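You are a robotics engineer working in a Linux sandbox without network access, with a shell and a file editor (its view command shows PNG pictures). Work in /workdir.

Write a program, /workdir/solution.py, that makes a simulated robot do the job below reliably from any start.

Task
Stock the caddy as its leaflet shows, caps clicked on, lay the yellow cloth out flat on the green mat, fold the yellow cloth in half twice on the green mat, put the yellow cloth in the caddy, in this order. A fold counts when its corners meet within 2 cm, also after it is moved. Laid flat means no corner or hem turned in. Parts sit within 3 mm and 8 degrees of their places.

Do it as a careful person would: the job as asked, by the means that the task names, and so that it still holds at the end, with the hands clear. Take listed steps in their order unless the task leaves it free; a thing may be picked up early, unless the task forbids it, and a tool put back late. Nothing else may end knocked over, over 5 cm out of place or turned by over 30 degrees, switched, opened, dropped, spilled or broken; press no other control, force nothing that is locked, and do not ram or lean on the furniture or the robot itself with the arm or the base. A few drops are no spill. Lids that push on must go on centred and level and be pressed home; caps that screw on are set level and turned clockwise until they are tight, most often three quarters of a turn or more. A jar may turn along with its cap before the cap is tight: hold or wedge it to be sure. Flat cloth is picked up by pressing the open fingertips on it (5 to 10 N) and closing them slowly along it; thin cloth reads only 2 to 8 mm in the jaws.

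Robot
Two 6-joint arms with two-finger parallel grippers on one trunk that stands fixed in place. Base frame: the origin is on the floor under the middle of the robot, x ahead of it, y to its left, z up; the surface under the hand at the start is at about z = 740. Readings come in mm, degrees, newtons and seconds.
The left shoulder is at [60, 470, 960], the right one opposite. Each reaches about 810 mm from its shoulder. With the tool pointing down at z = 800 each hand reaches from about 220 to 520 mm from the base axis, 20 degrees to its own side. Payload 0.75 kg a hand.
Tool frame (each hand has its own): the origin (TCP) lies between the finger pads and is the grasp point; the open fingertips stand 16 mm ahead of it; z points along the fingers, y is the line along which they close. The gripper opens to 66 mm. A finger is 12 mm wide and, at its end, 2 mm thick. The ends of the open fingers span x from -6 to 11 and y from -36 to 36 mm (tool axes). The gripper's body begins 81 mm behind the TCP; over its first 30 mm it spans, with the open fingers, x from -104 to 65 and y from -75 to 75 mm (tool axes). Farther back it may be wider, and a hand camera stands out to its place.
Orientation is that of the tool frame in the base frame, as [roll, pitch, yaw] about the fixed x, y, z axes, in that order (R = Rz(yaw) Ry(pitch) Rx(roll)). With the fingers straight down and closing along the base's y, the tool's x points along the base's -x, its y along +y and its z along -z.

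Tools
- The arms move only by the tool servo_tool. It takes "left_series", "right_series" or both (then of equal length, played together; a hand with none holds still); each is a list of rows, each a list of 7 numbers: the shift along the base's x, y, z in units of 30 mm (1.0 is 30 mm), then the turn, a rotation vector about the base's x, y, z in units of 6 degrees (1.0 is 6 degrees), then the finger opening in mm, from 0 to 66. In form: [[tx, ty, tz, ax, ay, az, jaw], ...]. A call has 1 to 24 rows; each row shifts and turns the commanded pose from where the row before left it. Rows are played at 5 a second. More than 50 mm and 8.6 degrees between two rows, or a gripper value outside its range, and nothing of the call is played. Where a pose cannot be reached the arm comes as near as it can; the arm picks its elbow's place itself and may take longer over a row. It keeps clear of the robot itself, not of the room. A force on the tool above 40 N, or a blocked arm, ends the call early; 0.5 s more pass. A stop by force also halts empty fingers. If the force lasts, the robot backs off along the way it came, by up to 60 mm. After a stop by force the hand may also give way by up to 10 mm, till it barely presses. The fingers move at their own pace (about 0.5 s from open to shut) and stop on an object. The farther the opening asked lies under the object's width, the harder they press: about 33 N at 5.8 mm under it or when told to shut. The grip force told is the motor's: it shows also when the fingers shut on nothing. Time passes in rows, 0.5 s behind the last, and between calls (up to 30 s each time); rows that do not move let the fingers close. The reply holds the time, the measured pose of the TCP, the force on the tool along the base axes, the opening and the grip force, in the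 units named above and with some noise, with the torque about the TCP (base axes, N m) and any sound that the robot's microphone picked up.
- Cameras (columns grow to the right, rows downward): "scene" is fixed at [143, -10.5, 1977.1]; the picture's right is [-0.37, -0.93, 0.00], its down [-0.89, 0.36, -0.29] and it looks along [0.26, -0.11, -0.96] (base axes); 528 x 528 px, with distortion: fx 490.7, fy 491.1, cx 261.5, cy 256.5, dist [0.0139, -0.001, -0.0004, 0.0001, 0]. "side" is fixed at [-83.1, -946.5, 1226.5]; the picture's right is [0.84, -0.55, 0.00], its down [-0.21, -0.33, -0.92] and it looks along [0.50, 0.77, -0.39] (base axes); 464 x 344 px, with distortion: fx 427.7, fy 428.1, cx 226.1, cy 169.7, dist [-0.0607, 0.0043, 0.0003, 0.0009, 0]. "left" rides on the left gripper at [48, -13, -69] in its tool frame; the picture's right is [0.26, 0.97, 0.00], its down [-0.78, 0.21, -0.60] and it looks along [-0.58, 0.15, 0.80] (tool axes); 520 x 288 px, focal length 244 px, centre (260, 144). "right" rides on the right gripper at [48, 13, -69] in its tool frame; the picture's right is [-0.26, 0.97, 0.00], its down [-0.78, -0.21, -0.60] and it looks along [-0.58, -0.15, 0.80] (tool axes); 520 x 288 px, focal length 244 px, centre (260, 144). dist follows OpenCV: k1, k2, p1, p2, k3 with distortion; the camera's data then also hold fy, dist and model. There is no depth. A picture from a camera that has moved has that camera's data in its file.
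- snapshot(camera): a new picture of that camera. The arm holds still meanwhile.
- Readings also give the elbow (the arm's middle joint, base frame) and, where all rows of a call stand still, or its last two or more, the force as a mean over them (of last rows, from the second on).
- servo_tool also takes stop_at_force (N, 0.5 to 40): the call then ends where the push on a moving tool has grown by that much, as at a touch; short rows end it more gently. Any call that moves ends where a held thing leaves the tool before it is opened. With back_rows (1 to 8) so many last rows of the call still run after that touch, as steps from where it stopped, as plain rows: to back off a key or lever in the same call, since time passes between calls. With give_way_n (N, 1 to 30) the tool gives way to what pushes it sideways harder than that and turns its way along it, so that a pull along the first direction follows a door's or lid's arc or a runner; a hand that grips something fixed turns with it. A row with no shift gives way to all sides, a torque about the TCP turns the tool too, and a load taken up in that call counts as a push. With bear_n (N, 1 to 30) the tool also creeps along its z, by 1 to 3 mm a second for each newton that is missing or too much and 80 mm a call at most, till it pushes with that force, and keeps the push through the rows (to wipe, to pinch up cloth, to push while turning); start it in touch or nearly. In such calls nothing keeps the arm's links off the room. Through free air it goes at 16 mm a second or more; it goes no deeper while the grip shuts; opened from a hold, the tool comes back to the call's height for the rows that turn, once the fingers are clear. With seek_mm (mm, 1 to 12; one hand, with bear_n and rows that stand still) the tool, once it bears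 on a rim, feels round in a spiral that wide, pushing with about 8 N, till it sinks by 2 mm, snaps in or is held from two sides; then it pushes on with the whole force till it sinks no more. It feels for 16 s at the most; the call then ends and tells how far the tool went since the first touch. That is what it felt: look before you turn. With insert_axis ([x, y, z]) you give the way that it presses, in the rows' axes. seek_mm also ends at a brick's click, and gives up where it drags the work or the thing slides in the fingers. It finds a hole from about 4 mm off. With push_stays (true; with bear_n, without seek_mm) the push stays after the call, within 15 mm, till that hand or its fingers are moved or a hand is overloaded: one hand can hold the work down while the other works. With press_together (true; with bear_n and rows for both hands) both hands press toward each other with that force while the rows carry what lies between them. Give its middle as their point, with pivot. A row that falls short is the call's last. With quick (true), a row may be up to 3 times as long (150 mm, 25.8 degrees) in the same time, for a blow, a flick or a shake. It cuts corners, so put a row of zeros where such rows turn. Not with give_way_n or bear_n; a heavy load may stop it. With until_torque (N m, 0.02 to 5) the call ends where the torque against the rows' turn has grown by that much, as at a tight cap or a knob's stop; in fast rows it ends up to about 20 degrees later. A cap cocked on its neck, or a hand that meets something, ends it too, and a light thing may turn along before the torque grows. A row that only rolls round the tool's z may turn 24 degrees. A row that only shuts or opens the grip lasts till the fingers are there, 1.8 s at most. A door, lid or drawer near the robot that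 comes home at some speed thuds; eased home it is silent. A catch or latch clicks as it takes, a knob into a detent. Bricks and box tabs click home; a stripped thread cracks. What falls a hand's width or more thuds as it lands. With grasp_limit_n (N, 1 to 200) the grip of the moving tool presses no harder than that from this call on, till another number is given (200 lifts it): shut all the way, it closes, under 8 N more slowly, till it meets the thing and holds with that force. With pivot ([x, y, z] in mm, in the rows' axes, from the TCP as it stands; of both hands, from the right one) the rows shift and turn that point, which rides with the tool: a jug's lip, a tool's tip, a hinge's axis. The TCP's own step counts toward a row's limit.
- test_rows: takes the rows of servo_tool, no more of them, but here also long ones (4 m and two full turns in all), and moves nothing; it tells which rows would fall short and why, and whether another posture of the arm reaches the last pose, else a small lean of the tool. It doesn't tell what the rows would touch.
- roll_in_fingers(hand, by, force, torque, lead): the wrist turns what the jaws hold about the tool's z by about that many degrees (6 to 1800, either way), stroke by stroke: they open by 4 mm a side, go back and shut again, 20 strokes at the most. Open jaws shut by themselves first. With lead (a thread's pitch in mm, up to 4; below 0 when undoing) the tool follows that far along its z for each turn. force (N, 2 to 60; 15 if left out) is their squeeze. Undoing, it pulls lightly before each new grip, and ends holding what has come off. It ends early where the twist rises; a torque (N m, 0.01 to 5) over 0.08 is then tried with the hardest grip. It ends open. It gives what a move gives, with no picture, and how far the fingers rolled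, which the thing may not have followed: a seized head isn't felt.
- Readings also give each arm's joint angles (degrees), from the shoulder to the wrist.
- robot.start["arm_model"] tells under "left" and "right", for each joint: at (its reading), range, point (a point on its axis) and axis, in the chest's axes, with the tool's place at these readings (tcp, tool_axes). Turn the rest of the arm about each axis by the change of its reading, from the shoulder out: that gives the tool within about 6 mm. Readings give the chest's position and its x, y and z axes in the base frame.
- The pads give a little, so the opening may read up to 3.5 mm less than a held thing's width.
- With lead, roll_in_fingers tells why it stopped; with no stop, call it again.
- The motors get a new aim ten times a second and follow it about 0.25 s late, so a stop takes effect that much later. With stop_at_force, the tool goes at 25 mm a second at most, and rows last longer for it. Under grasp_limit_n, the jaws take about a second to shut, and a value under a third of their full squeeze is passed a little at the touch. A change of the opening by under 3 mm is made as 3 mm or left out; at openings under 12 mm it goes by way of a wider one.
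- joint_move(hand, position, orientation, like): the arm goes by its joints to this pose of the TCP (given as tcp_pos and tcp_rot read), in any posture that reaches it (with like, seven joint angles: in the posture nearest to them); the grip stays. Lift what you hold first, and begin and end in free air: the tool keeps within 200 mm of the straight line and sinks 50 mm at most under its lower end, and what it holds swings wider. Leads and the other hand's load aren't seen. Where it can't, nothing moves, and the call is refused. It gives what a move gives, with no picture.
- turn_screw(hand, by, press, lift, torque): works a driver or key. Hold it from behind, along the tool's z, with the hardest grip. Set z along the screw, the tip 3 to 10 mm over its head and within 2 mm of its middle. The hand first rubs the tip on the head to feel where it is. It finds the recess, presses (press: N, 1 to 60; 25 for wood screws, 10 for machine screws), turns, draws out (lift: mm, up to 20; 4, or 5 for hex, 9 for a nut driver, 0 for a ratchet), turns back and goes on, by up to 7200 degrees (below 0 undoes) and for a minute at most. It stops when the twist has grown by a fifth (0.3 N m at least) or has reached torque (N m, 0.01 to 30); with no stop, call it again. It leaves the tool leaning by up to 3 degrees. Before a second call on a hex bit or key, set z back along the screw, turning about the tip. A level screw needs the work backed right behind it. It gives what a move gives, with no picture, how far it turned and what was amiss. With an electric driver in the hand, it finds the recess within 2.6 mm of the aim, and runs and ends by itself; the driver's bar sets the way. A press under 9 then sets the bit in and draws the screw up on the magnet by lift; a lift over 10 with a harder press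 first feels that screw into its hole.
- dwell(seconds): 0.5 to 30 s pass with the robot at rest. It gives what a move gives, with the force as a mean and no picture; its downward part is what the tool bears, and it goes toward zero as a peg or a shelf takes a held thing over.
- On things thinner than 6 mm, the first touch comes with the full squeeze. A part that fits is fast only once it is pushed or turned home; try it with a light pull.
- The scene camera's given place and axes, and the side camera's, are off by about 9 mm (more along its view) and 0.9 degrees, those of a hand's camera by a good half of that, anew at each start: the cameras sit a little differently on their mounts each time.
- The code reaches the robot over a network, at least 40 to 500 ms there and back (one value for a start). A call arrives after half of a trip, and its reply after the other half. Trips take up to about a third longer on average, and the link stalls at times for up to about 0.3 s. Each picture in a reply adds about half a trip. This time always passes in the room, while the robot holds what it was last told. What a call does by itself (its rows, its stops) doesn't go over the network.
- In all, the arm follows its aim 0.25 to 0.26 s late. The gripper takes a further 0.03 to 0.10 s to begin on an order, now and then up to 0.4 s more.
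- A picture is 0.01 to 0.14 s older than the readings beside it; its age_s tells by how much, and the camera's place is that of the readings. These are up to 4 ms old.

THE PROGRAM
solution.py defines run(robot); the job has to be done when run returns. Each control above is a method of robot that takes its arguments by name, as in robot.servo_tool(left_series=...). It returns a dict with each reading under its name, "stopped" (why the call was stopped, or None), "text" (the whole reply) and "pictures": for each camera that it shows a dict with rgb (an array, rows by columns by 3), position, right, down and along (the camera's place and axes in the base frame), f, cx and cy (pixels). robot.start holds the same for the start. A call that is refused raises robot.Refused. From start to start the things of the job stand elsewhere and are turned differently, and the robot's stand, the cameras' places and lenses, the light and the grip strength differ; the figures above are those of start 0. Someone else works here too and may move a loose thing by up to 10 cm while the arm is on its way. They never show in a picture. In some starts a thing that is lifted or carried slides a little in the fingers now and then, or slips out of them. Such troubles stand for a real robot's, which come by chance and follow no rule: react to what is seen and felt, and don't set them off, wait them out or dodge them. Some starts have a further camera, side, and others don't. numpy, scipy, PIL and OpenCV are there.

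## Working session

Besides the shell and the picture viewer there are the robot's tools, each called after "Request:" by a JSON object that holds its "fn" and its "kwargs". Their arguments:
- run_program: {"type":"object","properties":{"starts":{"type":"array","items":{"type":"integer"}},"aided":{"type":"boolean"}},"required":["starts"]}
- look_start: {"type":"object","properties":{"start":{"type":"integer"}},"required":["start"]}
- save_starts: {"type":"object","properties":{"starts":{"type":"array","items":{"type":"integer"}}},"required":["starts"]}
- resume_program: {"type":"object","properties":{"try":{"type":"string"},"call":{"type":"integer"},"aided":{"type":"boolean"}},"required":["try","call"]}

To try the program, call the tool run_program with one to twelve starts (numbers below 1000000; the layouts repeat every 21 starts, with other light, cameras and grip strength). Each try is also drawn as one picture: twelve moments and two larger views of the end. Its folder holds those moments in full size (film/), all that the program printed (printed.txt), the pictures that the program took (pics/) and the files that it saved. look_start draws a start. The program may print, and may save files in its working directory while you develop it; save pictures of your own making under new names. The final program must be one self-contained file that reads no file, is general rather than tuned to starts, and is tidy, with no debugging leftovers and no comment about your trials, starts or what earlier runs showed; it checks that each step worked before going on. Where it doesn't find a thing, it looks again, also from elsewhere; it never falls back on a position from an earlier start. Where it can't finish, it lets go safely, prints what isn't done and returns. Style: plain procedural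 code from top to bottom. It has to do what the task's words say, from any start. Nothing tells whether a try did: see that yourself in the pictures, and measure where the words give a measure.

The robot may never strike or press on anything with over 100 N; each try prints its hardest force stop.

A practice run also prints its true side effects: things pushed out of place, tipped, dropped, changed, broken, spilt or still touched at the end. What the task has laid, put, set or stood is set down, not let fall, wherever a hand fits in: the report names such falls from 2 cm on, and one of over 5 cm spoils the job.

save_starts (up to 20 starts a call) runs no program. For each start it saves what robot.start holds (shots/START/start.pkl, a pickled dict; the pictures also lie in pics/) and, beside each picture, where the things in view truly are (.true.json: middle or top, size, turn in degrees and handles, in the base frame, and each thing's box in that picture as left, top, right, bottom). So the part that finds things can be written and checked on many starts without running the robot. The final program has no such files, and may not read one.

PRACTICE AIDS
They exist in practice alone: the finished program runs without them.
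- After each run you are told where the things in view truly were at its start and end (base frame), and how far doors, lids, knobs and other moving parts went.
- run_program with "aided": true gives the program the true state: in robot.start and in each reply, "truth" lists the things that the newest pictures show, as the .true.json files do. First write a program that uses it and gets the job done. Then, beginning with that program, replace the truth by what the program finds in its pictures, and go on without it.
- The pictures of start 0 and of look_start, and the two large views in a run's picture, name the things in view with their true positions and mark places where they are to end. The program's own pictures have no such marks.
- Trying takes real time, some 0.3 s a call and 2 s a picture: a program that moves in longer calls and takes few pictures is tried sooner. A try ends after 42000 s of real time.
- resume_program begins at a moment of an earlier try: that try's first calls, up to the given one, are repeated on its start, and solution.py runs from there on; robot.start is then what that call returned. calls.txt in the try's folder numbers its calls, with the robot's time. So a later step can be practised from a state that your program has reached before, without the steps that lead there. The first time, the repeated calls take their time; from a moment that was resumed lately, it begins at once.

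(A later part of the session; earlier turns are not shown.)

```bash
cd /workdir && cat src/stock.py
```

```text
# ---------------------------------------------------------------- stocking the caddy

HOLES = {"bottle": (101.5, 69.5), "tube": (101.5, 21.7), "brush": (101.5, -20), "puffer": (101.5, -67.3)}
CLOSES = {"lid": "tube", "cap": "bottle"}
SEAT_HEIGHT = {"bottle": 4, "tube": 4, "brush": 4, "puffer": 4, "lid": 76, "cap": 90}  # of the foot, over the mat
ENTRY_HEIGHT = {"bottle": 26, "tube": 26, "brush": 26, "puffer": 26, "lid": 87, "cap": 110}
GRIP_HEIGHT = {"bottle": 60, "tube": 60, "brush": 62, "puffer": 50, "lid": 10, "cap": 12}
GRIP_FORCE = {"bottle": 25, "tube": 20, "brush": 25, "puffer": 28, "lid": 28, "cap": 28}
SQUEEZED = {"puffer": (31, 72)}  # heights between which the grip changes a part's outline
PAD = np.array([4.0, 0, 8])  # the middle of the pads, in the tool's frame
CARRY_HEIGHT = 122.0
EARLY = 6.5  # a part that stops so far above its seat's mouth hangs lower in the fingers than it looked
PART_VIEWS = {"right": [((380, -430, 1020), 0, -20), ((360, -240, 1020), 20, -22), ((350, -100, 985), 50, -8)],
              "left": [((345, 130, 1000), -48, -14)]}


def seat_of(name):
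    return from_caddy(np.array([*HOLES[CLOSES.get(name, name)], SEAT_HEIGHT[name]], float))


def grip_width(name, across=0):
    if name == "brush":
        return 2 * (section(name, 50)[0] if across else BRUSH_HALF_WIDTH)
    return 2 * section(name, GRIP_HEIGHT[name])[0]


def gripper_pieces(opening):
    """Points all over each finger and each block of the gripper's body, in the tool's frame."""
    fingers = [np.array([[x, side * (opening / 2 + share * min(2 + 0.48 * d, 23)), TIP - d] for d in range(0, 85, 4)
                         for x in np.linspace(max(-0.42 * d, -29), min(10 + 0.27 * d, 27), 3 + d // 10)
                         for share in (0.1, 1)]) for side in (-1, 1)]
    blocks = [(np.linspace(-32, 22, 5), np.linspace(-76, 76, 13), (-68, -97)),
              (np.linspace(35, 66, 3), np.linspace(-5, 28, 3), (-66, -90)),
              (np.linspace(-106, -40, 5), np.linspace(-48, 48, 7), (-92, -135))]
    return fingers + [np.vstack([grid(xs, ys, z) for z in zs]) for xs, ys, zs in blocks]


def clearance(points, but=None):
    """The least distance from these points to the caddy, its leaflet and the parts."""
    local = to_caddy(points)
    gaps = [np.max(np.abs(local) - CADDY_HIGH, 1), S["leaflet"] + 0.3 * local[:, 2] - points[:, 0]]
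    for name, foot in [*S["feet"].items(), *((name, seat_of(name)) for name in S["seated"])]:
        if name not in (but, CLOSES.get(but)):
            heights, radii, _ = zip(*PROFILES[name])
            z = points[:, 2] - foot[2]
            radius = BRUSH_HALF_WIDTH if name == "brush" else np.interp(z, heights, radii)
            gaps.append(np.maximum(np.linalg.norm((points - foot)[:, :2], axis=1) - radius, z - heights[-1]))
    return np.min(gaps)


def strain(hand, pose):
    """How awkward a pose is for an arm: 0 when easy, over 100 when out of the question."""
    q, span = joints_at(hand, pose), wrist_span(hand, pose)
    return (200 * (not within_limits(hand, q) or span > 594) + max(0, span - 560) / 4 + max(0, 30 - abs(q[4]))
            + max(0, abs(q[3]) - 40) / 4 + max(0, abs(q[5]) - 110) / 4)


def would_reach(hand, poses):
    last, rows = tool_pose(hand), []
    for pose in poses:
        rows.append([*((pose[0] - last[0]) / 30).tolist(), *(turn_vector(pose[1] @ last[1].T) / 6).tolist(), OPEN])
        last = pose
    return not any("fall short" in key for key in call("test_rows", **{hand + "_series": rows}))


def grip_pose(name, foot, azimuth, lean):
    return pose_with(PAD, foot + GRIP_HEIGHT[name] * UP, tool_frame(azimuth, lean))


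def grip_cost(name, foot, azimuth, lean, opening, rise):
    pose = grip_pose(name, foot, azimuth, lean)
    points = np.vstack(gripper_pieces(opening)) @ pose[1].T + pose[0]
    to_heap = np.linalg.norm(points[points[:, 2] < TABLE + 35, None, :2] - S["heap"][:, :2], axis=2)
    return (max(strain("right", pose), strain("right", shifted(pose, rise * UP)))
            + 4 * max(0, 7 - clearance(points, name)) + max(0, 12 - np.min(to_heap, initial=99))
            + abs(wrap(azimuth - radial("right", foot))) / 40)


def plan_grips(name, foot, yaw):
    """Ways to carry a part to its seat, best first: lean, azimuth at the pick, azimuth at the seat, width held."""
    seat, plans = seat_of(name), []
    for lean in (0, 8, 14, 20, 26, 32, 38, 44):
        if name == "brush":
            pairs = [(yaw + k + flip, S["caddy"][2] + k, grip_width(name, k)) for k in (0, 90, -90) for flip in (-180, 0, 180)]
        else:
            azimuth = min(range(-45, 91, 15), key=lambda a: grip_cost(name, seat, a, lean, grip_width(name) + 6, 50))
            pairs = [(a, azimuth, grip_width(name)) for a in radial("right", foot) + np.arange(-90, 91, 15)]
        plans += [(grip_cost(name, foot, pick, lean, width + 16, CARRY_HEIGHT) + abs(lean - 18) / 6
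                   + grip_cost(name, seat, place, lean, width + 6, 50), lean, pick, place, width)
                  for pick, place, width in pairs]
    dbg("plans", [np.round(p, 1).tolist() for p in sorted(plans)[:2]])
    return [plan[1:] for plan in sorted(plans) if plan[0] < 200]


def note_heap(views):
    """Notes where on the mat the crumpled cloth lies."""
    places = grid(np.arange(250, 720, 10), S["caddy"][1] + np.arange(-200, 520, 10), TABLE + 4)
    free = np.array([sample(view["free"], project(view, places), order=0) for view in views])
    cloth = np.array([sample(colour_map(view, "cloth"), project(view, places)) for view in views])
    S["heap"] = places[(cloth * free).sum(0) > 0.75 * free.sum(0) + 0.2]


def note_parts(views):
    feet = {name: find_part(name, views) for name in PROFILES if name not in S["seated"]}
    S["feet"] = {name: foot for name, foot in feet.items() if foot is not None}
    note_heap(views)


def survey(hand, aside=0.0):
    return [look_from(hand, (np.add(place, (0, aside, 0)), tool_frame(azimuth, lean)))
            for place, azimuth, lean in PART_VIEWS[hand]]


def look_round(attempt):
    """Finds anew the parts that are still on the mat, from other places with each attempt."""
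    views = []
    for hand in ("right", "left"):
        views += survey(hand, (40.0, 0.0, -60.0)[attempt % 3])
        swing({hand: PARKED[hand]})
    note_parts(views + [overview()])


def rise(hand, z):
    pose = tool_pose(hand)
    if pose[0][2] < z:
        go(hand, (at(pose[0], z), pose[1]))


def descend(hand, pose, stages):
    """Comes down on a pose in stages, each of which puts right what the last one missed."""
    for height in stages:
        if not go(hand, shifted(pose, height * UP), step=26):
            return False
    return True


def pick_part(name, attempt):
    """Takes a standing part. Returns its pose in the tool's frame and the yaw it is to get, or None."""
    foot = S["feet"][name]
    middle = foot + height_of(name) / 2 * UP
    azimuth, least = radial("right", foot) + (0, 30, -30)[attempt % 3], max(0.38 - 0.04 * attempt, 0.26)
    first = look_from("right", viewpoint("right", middle, azimuth, 5, 200, 890))
    by_colour, score = search_part(name, [first], foot, 15)
    x, fit = max((fit_standing(name, [first], start) for start in (foot, by_colour)), key=lambda found: found[1])
    dbg("first", name, x, round(score, 2), round(fit, 2))
    if score < 0.25 or fit < least:
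        return None
    foot = S["feet"][name] = at(x, TABLE)
    for lean, azimuth, place, width in plan_grips(name, foot, x[2])[:8]:
        grip = grip_pose(name, foot, azimuth, lean)
        above = shifted(grip, (height_of(name) + 32 - GRIP_HEIGHT[name]) * UP)
        high = at(grip[0], max(890, above[0][2])), grip[1]
        if would_reach("right", [high, grip]):
            break
    else:
        return None
    swing({"right": high})
    go("right", above, above)
    second = look("right")
    (x2, fit), yaw = fit_part(name, [second], standing, np.array([8, 8, 10.0]), x, (14, 8, 4, 2.5)), x[2]
    x = fit_part(name, [first, second], standing, np.array([8, 8, 10.0]), x2, (4, 2.5))[0]
    dbg("second", x2, round(fit, 2), x, lean, round(azimuth), place)
    if fit < least:
        return None
    if name == "brush":
        azimuth += x[2] - yaw
    grip = grip_pose(name, at(x, TABLE), azimuth, lean)
    S["jaw"]["right"] = min(width + 16, OPEN)
    if not descend("right", grip, (30, 12, 0)):
        return None
    dbg("off", tool_pose("right")[0] - grip[0])
    still(["right"], [0], grasp_limit_n=GRIP_FORCE[name])
    dbg("width", reading("right", "gripper_width"), reading("right", "grasp_force"))
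    if abs(reading("right", "gripper_width") - width + 1.5) > 7:
        still(["right"], [min(width + 16, OPEN)])
        return None
    p, R = tool_pose("right")
    yaw = x[2] if name == "brush" else azimuth
    held = (at(x, TABLE) - p) @ R * [1, 0, 1], R.T @ turn([0, 0, yaw])
    return held, yaw + place - azimuth - S["caddy"][2]


def tool_for(held, foot, yaw):
    return pose_with(held[0], foot, turn([0, 0, yaw]) @ held[1].T)


def held_pose(held):
    p, R = tool_pose("right")
    return p + R @ held[0], R @ held[1]


def blanked(view, pieces, margin):
    """The view with these convex pieces, each a set of points, left out."""
    hidden = np.zeros(view["free"].shape, np.uint8)
    for points in pieces:
        cv2.fillConvexPoly(hidden, cv2.convexHull(np.clip(project(view, points), -3000, 3000).astype(np.int32)), 1)
    return dict(view, free=view["free"] * (1 - cv2.dilate(hidden, np.ones((2 * margin + 1,) * 2, np.uint8))))


def without(view, poses):
    """The view with these parts, given with their poses, left out."""
    stacks = [rings(name, 20) @ R.T + p for name, (p, R) in poses.items()]
    return blanked(view, [np.vstack(pair) for stack in stacks for pair in zip(stack, stack[1:])], 3)


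def without_gripper(view, hand, margin):
    if view["name"] == hand:
        return view
    p, R = tool_pose(hand)
    return blanked(view, [points @ R.T + p for points in gripper_pieces(reading(hand, "gripper_width"))], margin)


def in_front(view, pose, but=None):
    """The poses of the seated parts that are nearer to the camera than a pose."""
    poses = {name: (seat_of(name), turn([0, 0, S["caddy"][2]])) for name in S["seated"] if name != but}
    distance = np.linalg.norm((pose[0] - view["t"])[:2])
    return {name: other for name, other in poses.items()
            if np.linalg.norm((other[0] - view["t"])[:2]) < distance - 20 or CLOSES.get(name, "") == but}


def hole_rims():
    """Samples of the rims of the rack's empty holes, in the caddy's frame."""
    out = [np.zeros((0, 9))]
    for name in set(HOLES) - set(S["seated"]):
        corners = rings(name)[0] + 0.5 * np.array([towards(a) for a in np.arange(0, 360, 7.5)])
        if name == "brush":
            corners = np.array([[7.5, 13.5, 0], [-7.5, 13.5, 0], [-7.5, -13.5, 0], [7.5, -13.5, 0]])
        corners = corners[::2 if name != "brush" else 1] + at(HOLES[name], RACK_HIGH[2])
        out += [line_samples(a, b, np.cross(unit(b - a), UP), 2.5) for a, b in zip(corners, np.roll(corners, -1, 0))]
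    return np.vstack(out)


def sunk(pose):
    """The heights on a part that the rack hides."""
    return -1, TABLE + RACK_HIGH[2] + 2 - pose[0][2]


def rack_edges(view, radius):
    """Edges of the caddy, of its empty holes and of the parts that stand in it, all placed in the room."""
    upright = turn([0, 0, S["caddy"][2]])
    seated = {name: (seat_of(name), upright) for name in S["seated"]}
    bare = without(view, seated)
    points, pixels, normals = caddy_edges(bare, radius)
    edges = [(from_caddy(points), pixels, normals)]
    rims = hole_rims()
    rims = np.c_[from_caddy(rims[:, :3]), rims[:, 3:6] @ upright.T, rims[:, 6:] @ upright.T]
    if len(rims):
        pixels, normals, found = find_edges(bare, np.minimum(brightness(view), 90), rims, radius, 5)
        edges.append((rims[found, :3], pixels[found], normals[found]))
    for name, pose in seated.items():
        points, pixels, normals = part_edges(without(view, in_front(view, pose, name)), name, pose, radius,
                                             sunk(pose))[0]
        edges.append((points @ upright.T + pose[0], pixels, normals))
    return [np.vstack(column) for column in zip(*edges)]


def fit_held(name, held, views):
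    """Fits the held part and the rack in both hands' views.

    Returns how much of the part's outline agrees; how it lies in the fingers; the same with the arm's own error added,
    to steer by; the cameras' drift; and the caddy's."""
    p, R = tool_pose("right")
    grip = held[0] + held[1][:, 2] * GRIP_HEIGHT[name]

    def in_tool(x):
        turned = turn([x[15], x[16], 0]) @ held[1] @ turn([0, 0, x[17]])
        return grip + x[12:15] - turned[:, 2] * GRIP_HEIGHT[name], turned

    def scene(x):
        fitted = [dict(view, R=view["R"] @ turn(y[:3]), t=view["t"] + y[3:] - at(x[18:], 0))
                  for view, y in zip(views, (x[:6], x[6:12]))]
        swivel = fitted[1]["R"] @ views[1]["R"].T
        foot, axes = in_tool(x)
        return fitted, (fitted[1]["t"] + swivel @ (p + R @ foot - views[1]["t"]), swivel @ R @ axes)

    def errors(x):
        fitted, (foot, axes) = scene(x)
        return (np.concatenate([edge_errors(view, *edges) for view, edges in zip(fitted, rack)]),
                np.concatenate([edge_errors(view, e[0] @ axes.T + foot, *e[1:]) for view, (e, _) in zip(fitted, part)]))

    start = x = np.r_[S.get("drift", np.zeros(12)), np.zeros(8)]
    drift = 1.0 if "drift" in S else 3.0
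    spread = np.r_[[0.3] * 3, [2 * drift] * 3, [0.2] * 3, [drift] * 3, 2, 0.7, 3, 1.5, 4, 2.5, 1, 1]
    for radius in (10, 6, 4, 2.5, 2.5):
        fitted, pose = scene(x)
        rack = [rack_edges(without(without_gripper(view, "right", 4), {name: pose}), radius) for view in fitted]
        part = [part_edges(without(without_gripper(view, "right", 0), in_front(view, pose)), name, pose, radius, hidden)
                for view, hidden in zip(fitted, (sunk(pose), SQUEEZED.get(name, sunk(pose))))]
        x = least_squares(lambda x: np.r_[0.5 * softened(np.concatenate(errors(x)), radius / 4), (x - start) / spread],
                          x, x_scale=spread, max_nfev=8).x
    fit = (np.abs(errors(x)[1]) < 1.3).sum() / max(sum(count for _, count in part), 25)
    foot, axes = scene(np.r_[x[:18], 0, 0])[1]
    dbg("sight", x, round(fit, 2), [len(e[0]) for e in rack], [len(e[0][0]) for e in part], name)
    return fit, in_tool(x), ((foot - p) @ R, R.T @ axes), x[:12] * np.repeat([0, 1, 0, 1], 3), at(x[18:], 0)


def sight(name, held):
    """Sees how the held part lies, as `fit_held` tells it. If that fits poorly, the part may have slid in the fingers."""
    still(["right"], [0])
    views = [look(hand) for hand in HANDS]
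    best = fit_held(name, held, views)
    for slid in (22, 11, -9):
        if best[0] < 0.62:
            other = fit_held(name, (held[0] + slid * held[1][:, 2], held[1]), views)
            dbg("slid", slid, round(best[0], 2), round(other[0], 2), ((other[1][0] - held[0]) @ held[1]).round())
            best = other if other[0] > max(best[0] + 0.12, 0.57) else best
    fit, held, steer, S["drift"], crept = best
    S["caddy"] = S["caddy"] + crept
    return held, steer, fit


def tilt(axes):
    return np.degrees(np.arccos(min(axes[2, 2], 1.0)))


def caddy_agreement(view):
    """The share of the caddy's visible outline that is found where the caddy is thought to be."""
    view = without(without_gripper(view, "right", 5), {name: standing([*seat_of(name)[:2], 0]) for name in S["seated"]})
    fitted, edges = fitted_to_caddy(view, (8, 4, 2.5), (0.4, 0.4, 0.4, 3, 3, 3))
    outline = from_caddy(box_outline(CADDY_LOW, CADDY_HIGH, to_caddy(view["t"]), 6)[:, :3])
    moved = np.linalg.norm(fitted["t"] - view["t"])
    share = len(edges[0]) / max(sample(view["free"], project(fitted, outline), order=0).sum(), 20)
    dbg("caddy agrees", round(share, 2), round(moved, 1))
    return share if moved < 9 else 0


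def find_caddy(hand):
    """Finds the caddy anew after it has been moved."""
    middle = from_caddy(np.zeros(3))
    views = [without_gripper(look_from(hand, viewpoint(hand, middle, radial(hand, middle) + azimuth, 10, 450)), "right", 5)
             for azimuth in (-15, 5)]
    caddy = max((search_caddy(view, S["caddy"], 120) for view in views), key=lambda found: found[1])[0]
    for radius in (12, 8, 4, 2.5):
        edges = [caddy_edges(view, radius, caddy) for view in views]
        caddy = least_squares(lambda x: softened(np.concatenate(
            [edge_errors(view, from_caddy(e[0], x), *e[1:]) for view, e in zip(views, edges)] + [0.01 * (x - caddy)]),
            radius / 4), caddy).x
    dbg("caddy", S["caddy"], "->", caddy)
    S["caddy"] = caddy


def watch(name):
    """Brings the left hand's camera to bear on a part's seat, making sure of the caddy's place."""
    for attempt in range(2):
        target = at(seat_of(name), TABLE + 0.5 * ENTRY_HEIGHT[name] + 20)
        view = look_from("left", viewpoint("left", target, radial("left", target) + 7, 24, 320, 920))
        if attempt or caddy_agreement(view) > 0.4:
            return
        find_caddy("left")


def mouth_of(name):
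    """The mouth of a part's seat, and axes there: outwards from the shoulder, leftwards and up."""
    mouth = at(seat_of(name), TABLE + ENTRY_HEIGHT[name])
    return mouth, turn([0, 0, radial("right", mouth)])


def off_mouth(name, steer):
    mouth, axes = mouth_of(name)
    dbg("   at", (held_pose(steer)[0] - mouth) @ axes, reading("right", "contact_force"), S["sounds"])
    return (held_pose(steer)[0] - mouth) @ axes


def lead_foot(name, steer, *offsets, step=9):
    """Shifts the tool so that the held part's foot passes through these offsets from the mouth of its seat."""
    now, axes = off_mouth(name, steer), mouth_of(name)[1]
    go("right", *[shifted(tool_pose("right"), axes @ (offset - now)) for offset in np.array(offsets)], step=step, rest=1)
    return off_mouth(name, steer)


def upright_at(name, held, yaw, offset):
    mouth, axes = mouth_of(name)
    return tool_for(held, mouth + axes @ offset, yaw + S["caddy"][2])


def insert(name, steer, yaw):
    """Lowers the part into its seat until it bears there. False if it has met the rim instead.

    A part for the rack lands a little short and slides outwards until it sinks in; a cap comes straight down."""
    depth, short = ENTRY_HEIGHT[name] - SEAT_HEIGHT[name], 0 if name in CLOSES else -2.5
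    S["sounds"] = ""
    lead_foot(name, steer, (short - 2, -1, 6))
    for _ in range(3):
        off = lead_foot(name, steer, (short, 0, 2))
        if off[2] > EARLY:
            return False
        if abs(off[0] - short) < 1.6 and abs(off[1]) < 0.7:
            break
    off = lead_foot(name, steer, (short, 0, -2), (short / 2, 0, -3.5), (0, 0, -5))
    if off[2] > -3:
        off = lead_foot(name, steer, (0, -1.5, -3), (0, 1.5, -3), (0, 0, -3.5))
    if off[2] > -3:
        return False
    for height in (-0.6 * depth, -depth, -depth):
        if off[2] > 2 - depth:
            go("right", upright_at(name, steer, yaw, (0, 0, height)), step=9, rest=1)
            off = off_mouth(name, steer)
    if name in CLOSES and off[2] > 5 - depth:
        off = lead_foot(name, steer, *[(*(4 * towards(a)[:2]), off[2]) for a in range(0, 361, 60)], (0, 0, off[2] - 2))
    return off[2] < (6 if name in CLOSES else 10) - depth and press(["right"], 4)


def press_until_snap(pose):
    """Bears down harder and harder until something snaps, or the tool sinks well below a pose. True if it has snapped."""
    for force in (12, 19, 26, 32):
        if "snap" not in S["sounds"] and tool_pose("right")[0][2] > pose[0][2] - 4:
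            press(["right"], force)
            dbg("   press", force, tool_pose("right")[0] - pose[0], reading("right", "contact_force"), S["sounds"], true_off(S["name"]))
    press(["right"], 0)
    return "snap" in S["sounds"]


def click_on(name, held):
    """Presses home a cap or lid that sits on its neck: as it is held, and if it slides in the grip, with the fingertips.

    True if it has snapped on; otherwise it is taken again."""
    grip = tool_pose("right")
    on_top = pose_with(np.array([9, 0, TIP]), held_pose(held)[0] + (height_of(name) - 4) * UP, grip[1])
    S["name"] = name  # dev
    if press_until_snap(grip):
        return True
    release(name)
    still(["right"], [0])
    if descend("right", on_top, (22, 5)) and press_until_snap(on_top):
        return True
    go("right", shifted(tool_pose("right"), 25 * UP))
    still(["right"], [grip_width(name) + 16])
    descend("right", grip, (22, 0))
    still(["right"], [0], grasp_limit_n=GRIP_FORCE[name])
    return False


def is_seated(name, steer):
    foot, axes = held_pose(steer)
    off = foot - seat_of(name)
    return np.linalg.norm(off[:2]) < 5.5 and off[2] < 11 and tilt(axes) < 8


def seat_part(name, held, yaw):
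    """Brings the held part over its seat and sets it in. Returns how it lies in the fingers, and True if it is in."""
    go("right", upright_at(name, held, yaw, (-45, -20, CARRY_HEIGHT - ENTRY_HEIGHT[name])), step=30)
    watch(name)
    steer, aims = held, [(0, 0), (0, 0), (0, -2), (0, 2), (2, 0), (-2, 0), (1, -3.5), (1, 3.5)]
    for attempt in range(11):
        if reading("right", "gripper_width") < 4 or not aims:
            break
        off = off_mouth(name, steer)
        if off[2] < 10:
            lead_foot(name, steer, (*off[:2], 20), step=20)
            watch(name)
        go("right", *[upright_at(name, steer, yaw, offset) for offset in ((-26, -12, 26), (-10, -5, 13))], step=20)
        held, steer, fit = sight(name, held)
        if fit < 0.35 - 0.01 * attempt or off_mouth(name, steer)[2] < 6 or tilt(held_pose(steer)[1]) > 3.5 + attempt / 3:
            continue
        aim = mouth_of(name)[1] @ at(aims.pop(0), 0) @ tool_pose("right")[1]
        if not insert(name, (steer[0] - aim, steer[1]), yaw):
            if off_mouth(name, steer)[2] > EARLY:
                held = held[0] - EARLY * held[1][:, 2], held[1]
            continue
        if name in CLOSES:
            seated = click_on(name, held)
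        else:
            press(["right"], 0)
            held, steer, fit = sight(name, held)
            seated = fit > 0.3 and is_seated(name, steer)
        if seated:
            return held, True
    return held, False


def carry_height(held):
    go("right", shifted(tool_pose("right"), (TABLE + CARRY_HEIGHT - held_pose(held)[0][2]) * UP), step=30)


def release(name):
    still(["right"], [min(max(reading("right", "gripper_width"), grip_width(name)) + 12, OPEN)])
    go("right", shifted(tool_pose("right"), (height_of(name) - GRIP_HEIGHT[name] + 35) * UP), step=20)


def set_part(name, held, yaw):
    """Carries the held part to its seat and sets it in. If it will not go in, it is stood back where it was."""
    foot, axes = held_pose(held)
    S["feet"].pop(name)
    carry_height(held)
    held, seated = seat_part(name, held, yaw)
    if seated:
        release(name)
        S["seated"].append(name)
    elif reading("right", "gripper_width") > 4:
        swing({"left": PARKED["left"]})
        carry_height(held)
        pose = tool_for(held, at(foot, TABLE), heading(axes[:, 0]))
        descend("right", pose, (CARRY_HEIGHT, 30, 10, 0))
        release(name)
    return seated


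def stock(name):
    for attempt in range(6):
        rise("right", 890)
        if attempt or name not in S["feet"]:
            look_round(attempt)
        got = name in S["feet"] and pick_part(name, attempt)
        done = got and set_part(name, *got)
        swing({"left": PARKED["left"]})
        if done:
            print(f"The {name} is in its place.")
            return
    raise Stuck(f"the {name} could not be put in its place")


def parts_out_of_place():
    """Looks at the rack once more. Returns the parts that do not show in their places."""
    target = from_caddy(np.array([RACK_LOW[0] + 30, 0, 50]))
    view = look_from("right", viewpoint("right", target, S["caddy"][2] + 8, 15, 340, 930))
    return [name for name in PROFILES
            if name not in CLOSES.values() and search_part(name, [view], seat_of(name), 0)[1] < 0.12]
```

View /workdir/runs/073_start141/film.png

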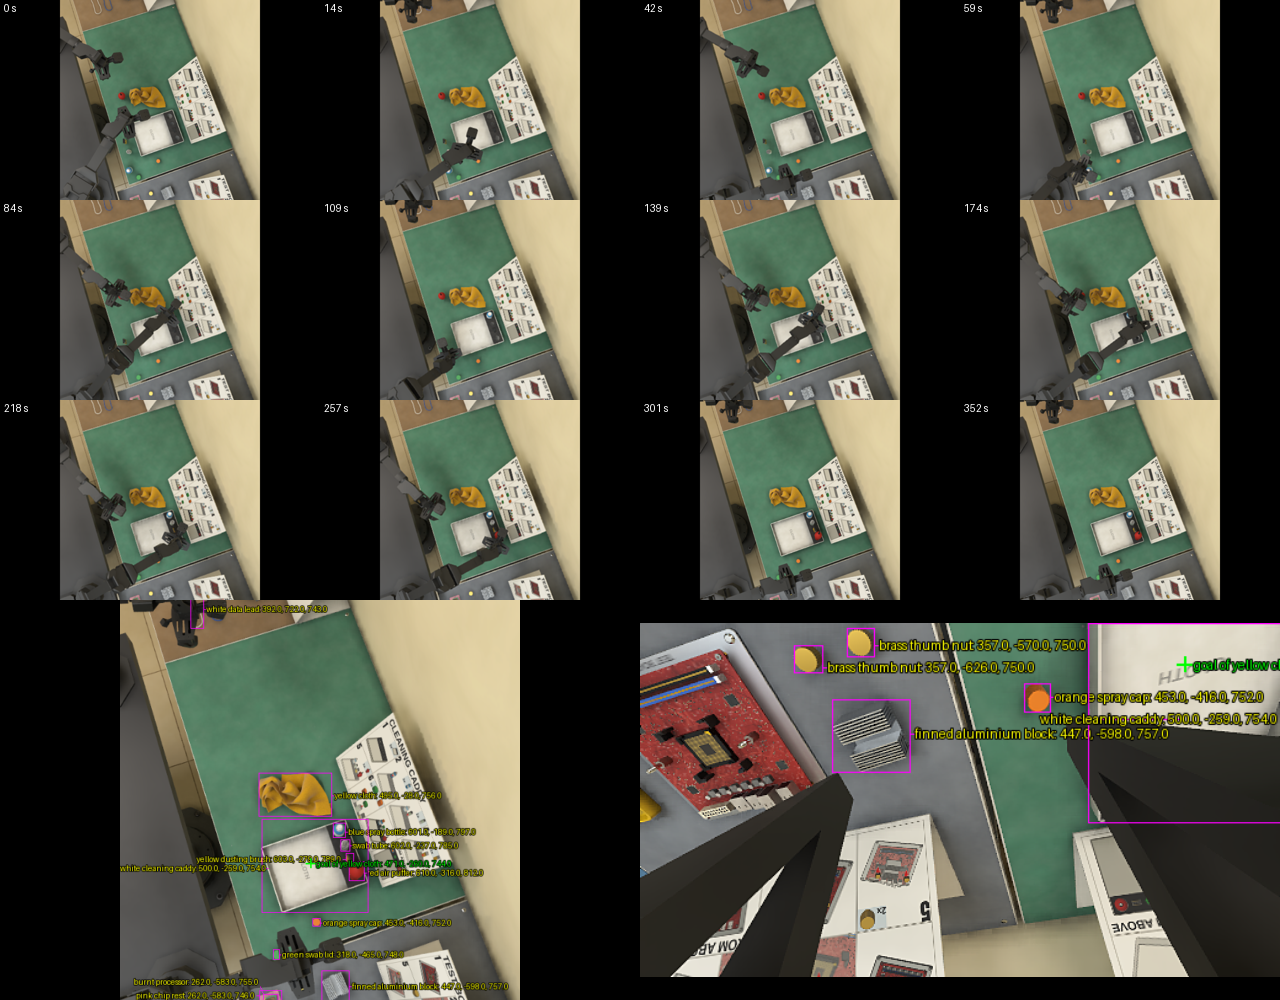

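```bash
cd /workdir && ls -la --time-style=full-iso runs/073_start145 runs/073_start150 | head -30; cat mg.py; ls runs/073_start141/pics | grep png | sed -n '48,75p' | tr '\n' ' '; cat pr.py | head -60
```

```text
runs/073_start145:
total 1464
drwxr-xr-x   4 agent agent    4096 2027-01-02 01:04:38.103591933 +0000 .
drwxr-xr-x 249 agent agent   12288 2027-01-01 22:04:20.971196576 +0000 ..
-rw-r--r--   1 agent agent   90867 1970-01-01 00:00:00.000000000 +0000 calls.txt
drwxr-xr-x   2 agent agent    4096 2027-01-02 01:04:37.171591899 +0000 film
-rw-r--r--   1 agent agent 1188874 1970-01-01 00:00:00.000000000 +0000 film.png
drwxr-xr-x   2 agent agent   69632 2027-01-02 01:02:35.181355767 +0000 pics
-rw-r--r--   1 agent agent    3178 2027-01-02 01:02:35.867587466 +0000 printed.txt
-rw-r--r--   1 agent agent  113485 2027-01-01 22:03:47.561702403 +0000 solution.py

runs/073_start150:
total 1220
drwxr-xr-x   4 agent agent    4096 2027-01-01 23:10:59.683342725 +0000 .
drwxr-xr-x 249 agent agent   12288 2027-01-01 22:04:20.971196576 +0000 ..
-rw-r--r--   1 agent agent   33108 1970-01-01 00:00:00.000000000 +0000 calls.txt
drwxr-xr-x   2 agent agent    4096 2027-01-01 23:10:59.483342718 +0000 film
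-rw-r--r--   1 agent agent 1052272 1970-01-01 00:00:00.000000000 +0000 film.png
drwxr-xr-x   2 agent agent   20480 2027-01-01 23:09:50.343341223 +0000 pics
-rw-r--r--   1 agent agent    1538 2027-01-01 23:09:50.403340193 +0000 printed.txt
-rw-r--r--   1 agent agent  113485 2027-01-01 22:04:20.978326541 +0000 solution.py
# montage of a run's own pictures: mg.py RUN first last [cams] [cols]
import sys,glob,cv2,numpy as np,os
run,a,b=sys.argv[1],int(sys.argv[2]),int(sys.argv[3]); cams=(sys.argv[4] if len(sys.argv)>4 else 'scene,left,right').split(','); cols=int(sys.argv[5]) if len(sys.argv)>5 else 4
fs=sorted([f for f in glob.glob(f'runs/{run}/pics/*.png') if a<=int(os.path.basename(f).split('_')[0])<=b and os.path.basename(f)[:-4].split('_')[1] in cams],key=lambda f:int(os.path.basename(f).split('_')[0]))
W=1600//cols; H=W if cams==['scene'] else W*288//520
ims=[]
for f in fs:
    im=cv2.imread(f); s=min(W/im.shape[1],H/im.shape[0]); im=cv2.resize(im,None,fx=s,fy=s,interpolation=cv2.INTER_AREA)
    c=np.zeros((H,W,3),np.uint8); c[:im.shape[0],:im.shape[1]]=im[:H,:W]; cv2.putText(c,os.path.basename(f)[:-4],(5,18),0,0.6,(0,0,255),2); ims.append(c)
while len(ims)%cols: ims.append(np.zeros((H,W,3),np.uint8))
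cv2.imwrite('v/mg.png',np.vstack([np.hstack(ims[i:i+cols]) for i in range(0,len(ims),cols)])); print(len(fs))
189_left.png 192_left.png 193_right.png 201_left.png 204_left.png 205_right.png 217_left.png 218_right.png 224_right.png 226_right.png 228_right.png 231_left.png 234_scene.png 237_right.png 239_right.png 241_right.png 244_left.png 248_scene.png 251_right.png 253_right.png 255_right.png 258_left.png 261_scene.png 264_right.png 266_right.png 268_right.png 271_left.png 274_scene.png # offline replay of an unaided run from its own pictures (joints from the camera poses)
from offl import *
import offl,json,glob,time,sys
np.set_printoptions(precision=1,suppress=True,linewidth=170)
offl.shots=lambda *a:None; offl.report=lambda *a:None; offl.true_off=lambda *a:None
MIR={'left':np.array([-1,1,1,-1,1,-1]),'right':np.ones(6)}
def picture(run,n,cam):
    j=json.load(open(f'runs/{run}/pics/{n:03d}_{cam}.json')); j['rgb']=cv2.imread(f'runs/{run}/pics/{n:03d}_{cam}.png')[:,:,::-1].copy(); return j
def pose_of(j,hand):
    u,_,v=np.linalg.svd(np.array([j['right'],j['down'],j['along']]).T); c=camera_in_tool(hand); R=u@v@c['R'].T; return np.array(j['position'])-R@c['t'],R
def listing(run):
    return sorted((int(b.split('_')[0]),b[:-4].split('_')[1]) for b in map(os.path.basename,glob.glob(f'runs/{run}/pics/*.png')))
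class PicBot:
    Refused=RuntimeError
    def __init__(s,run):
        s.run=run; s.L=[l for l in listing(run) if l[0]>0]; s.n=0; s.w=4.0; s.rep={'time':0.0,'stopped':None}; s.q={}; s.trace=[]; s.loud=False
        for h in HANDS:
            s.set(h,pose_of(picture(run,0,h),h)); s.rep[h+'_gripper_width']=66.0; s.rep[h+'_grasp_force']=0.0; s.rep[h+'_contact_force']=np.zeros(3)
        s.start=dict(s.rep)
    def set(s,h,pose,near=None):
        s.q[h]=joints_for(h,pose,near); s.rep[h+'_joint angles']=np.insert(s.q[h]*MIR[h],2,0); s.rep[h+'_tcp_pos']=chain(h,s.q[h])[2][0]
    def servo_tool(s,**kw):
        n=max(len(kw.get(h+'_series',[])) for h in HANDS); assert 1<=n<=24
        for i in range(n):
            for h in HANDS:
                if h+'_series' not in kw: continue
                r=np.array(kw[h+'_series'][i]); assert np.isfinite(r).all() and 0<=r[6]<=66,r
                p,R=chain(h,s.q[h])[2]; s.set(h,(p+30*r[:3],turn(6*r[3:6])@R),s.q[h]); s.rep[h+'_gripper_width']=max(r[6],s.w)
            S['reading']=dict(s.rep); s.trace.append({h:(tool_pose(h),s.rep[h+'_gripper_width']) for h in HANDS})
        s.rep['time']+=1; return dict(s.rep)
    def snapshot(s,camera):
        s.n=next(n for n,c in s.L if n>s.n and c==camera); j=picture(s.run,s.n,camera)
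        if s.loud: print('   [pic',s.n,camera,']')
        if camera in HANDS: s.set(camera,pose_of(j,camera))
        return dict(s.rep,pictures={camera:j})
    def test_rows(s,**k): return {}
def prepared(run):
    f=f'v/prep_{run}.pkl'; rb=PicBot(run); begin(rb)
    if os.path.exists(f): st,rb.n=pickle.load(open(f,'rb')); S.update(st)
    else:
        prepare(); st={k:S[k] for k in('gain','feet','model','caddy','front','leaflet','aside','heap')}; st['fingers']={h:None for h in HANDS}; pickle.dump((st,rb.n),open(f,'wb'))
    return rb
def stocked(run):
    rb=prepared(run); S['feet']={}; S['seated']=list(PROFILES); return rb
def view_at(n,cam,width=66.0):
    rb=S['robot']; rb.n=n-1
    if cam in HANDS: rb.rep[cam+'_gripper_width']=width
    v=look(cam); v['n']=n; return v
if __name__=='__main__':
    for k in sys.argv[1:]:
        t=time.time(); rb=prepared('066_start'+k); print(k,round(time.time()-t),S['caddy'],S['front'],rb.n,S['model']['right'],{k:v[:2].round().tolist() for k,v in S['feet'].items()},flush=True)
```

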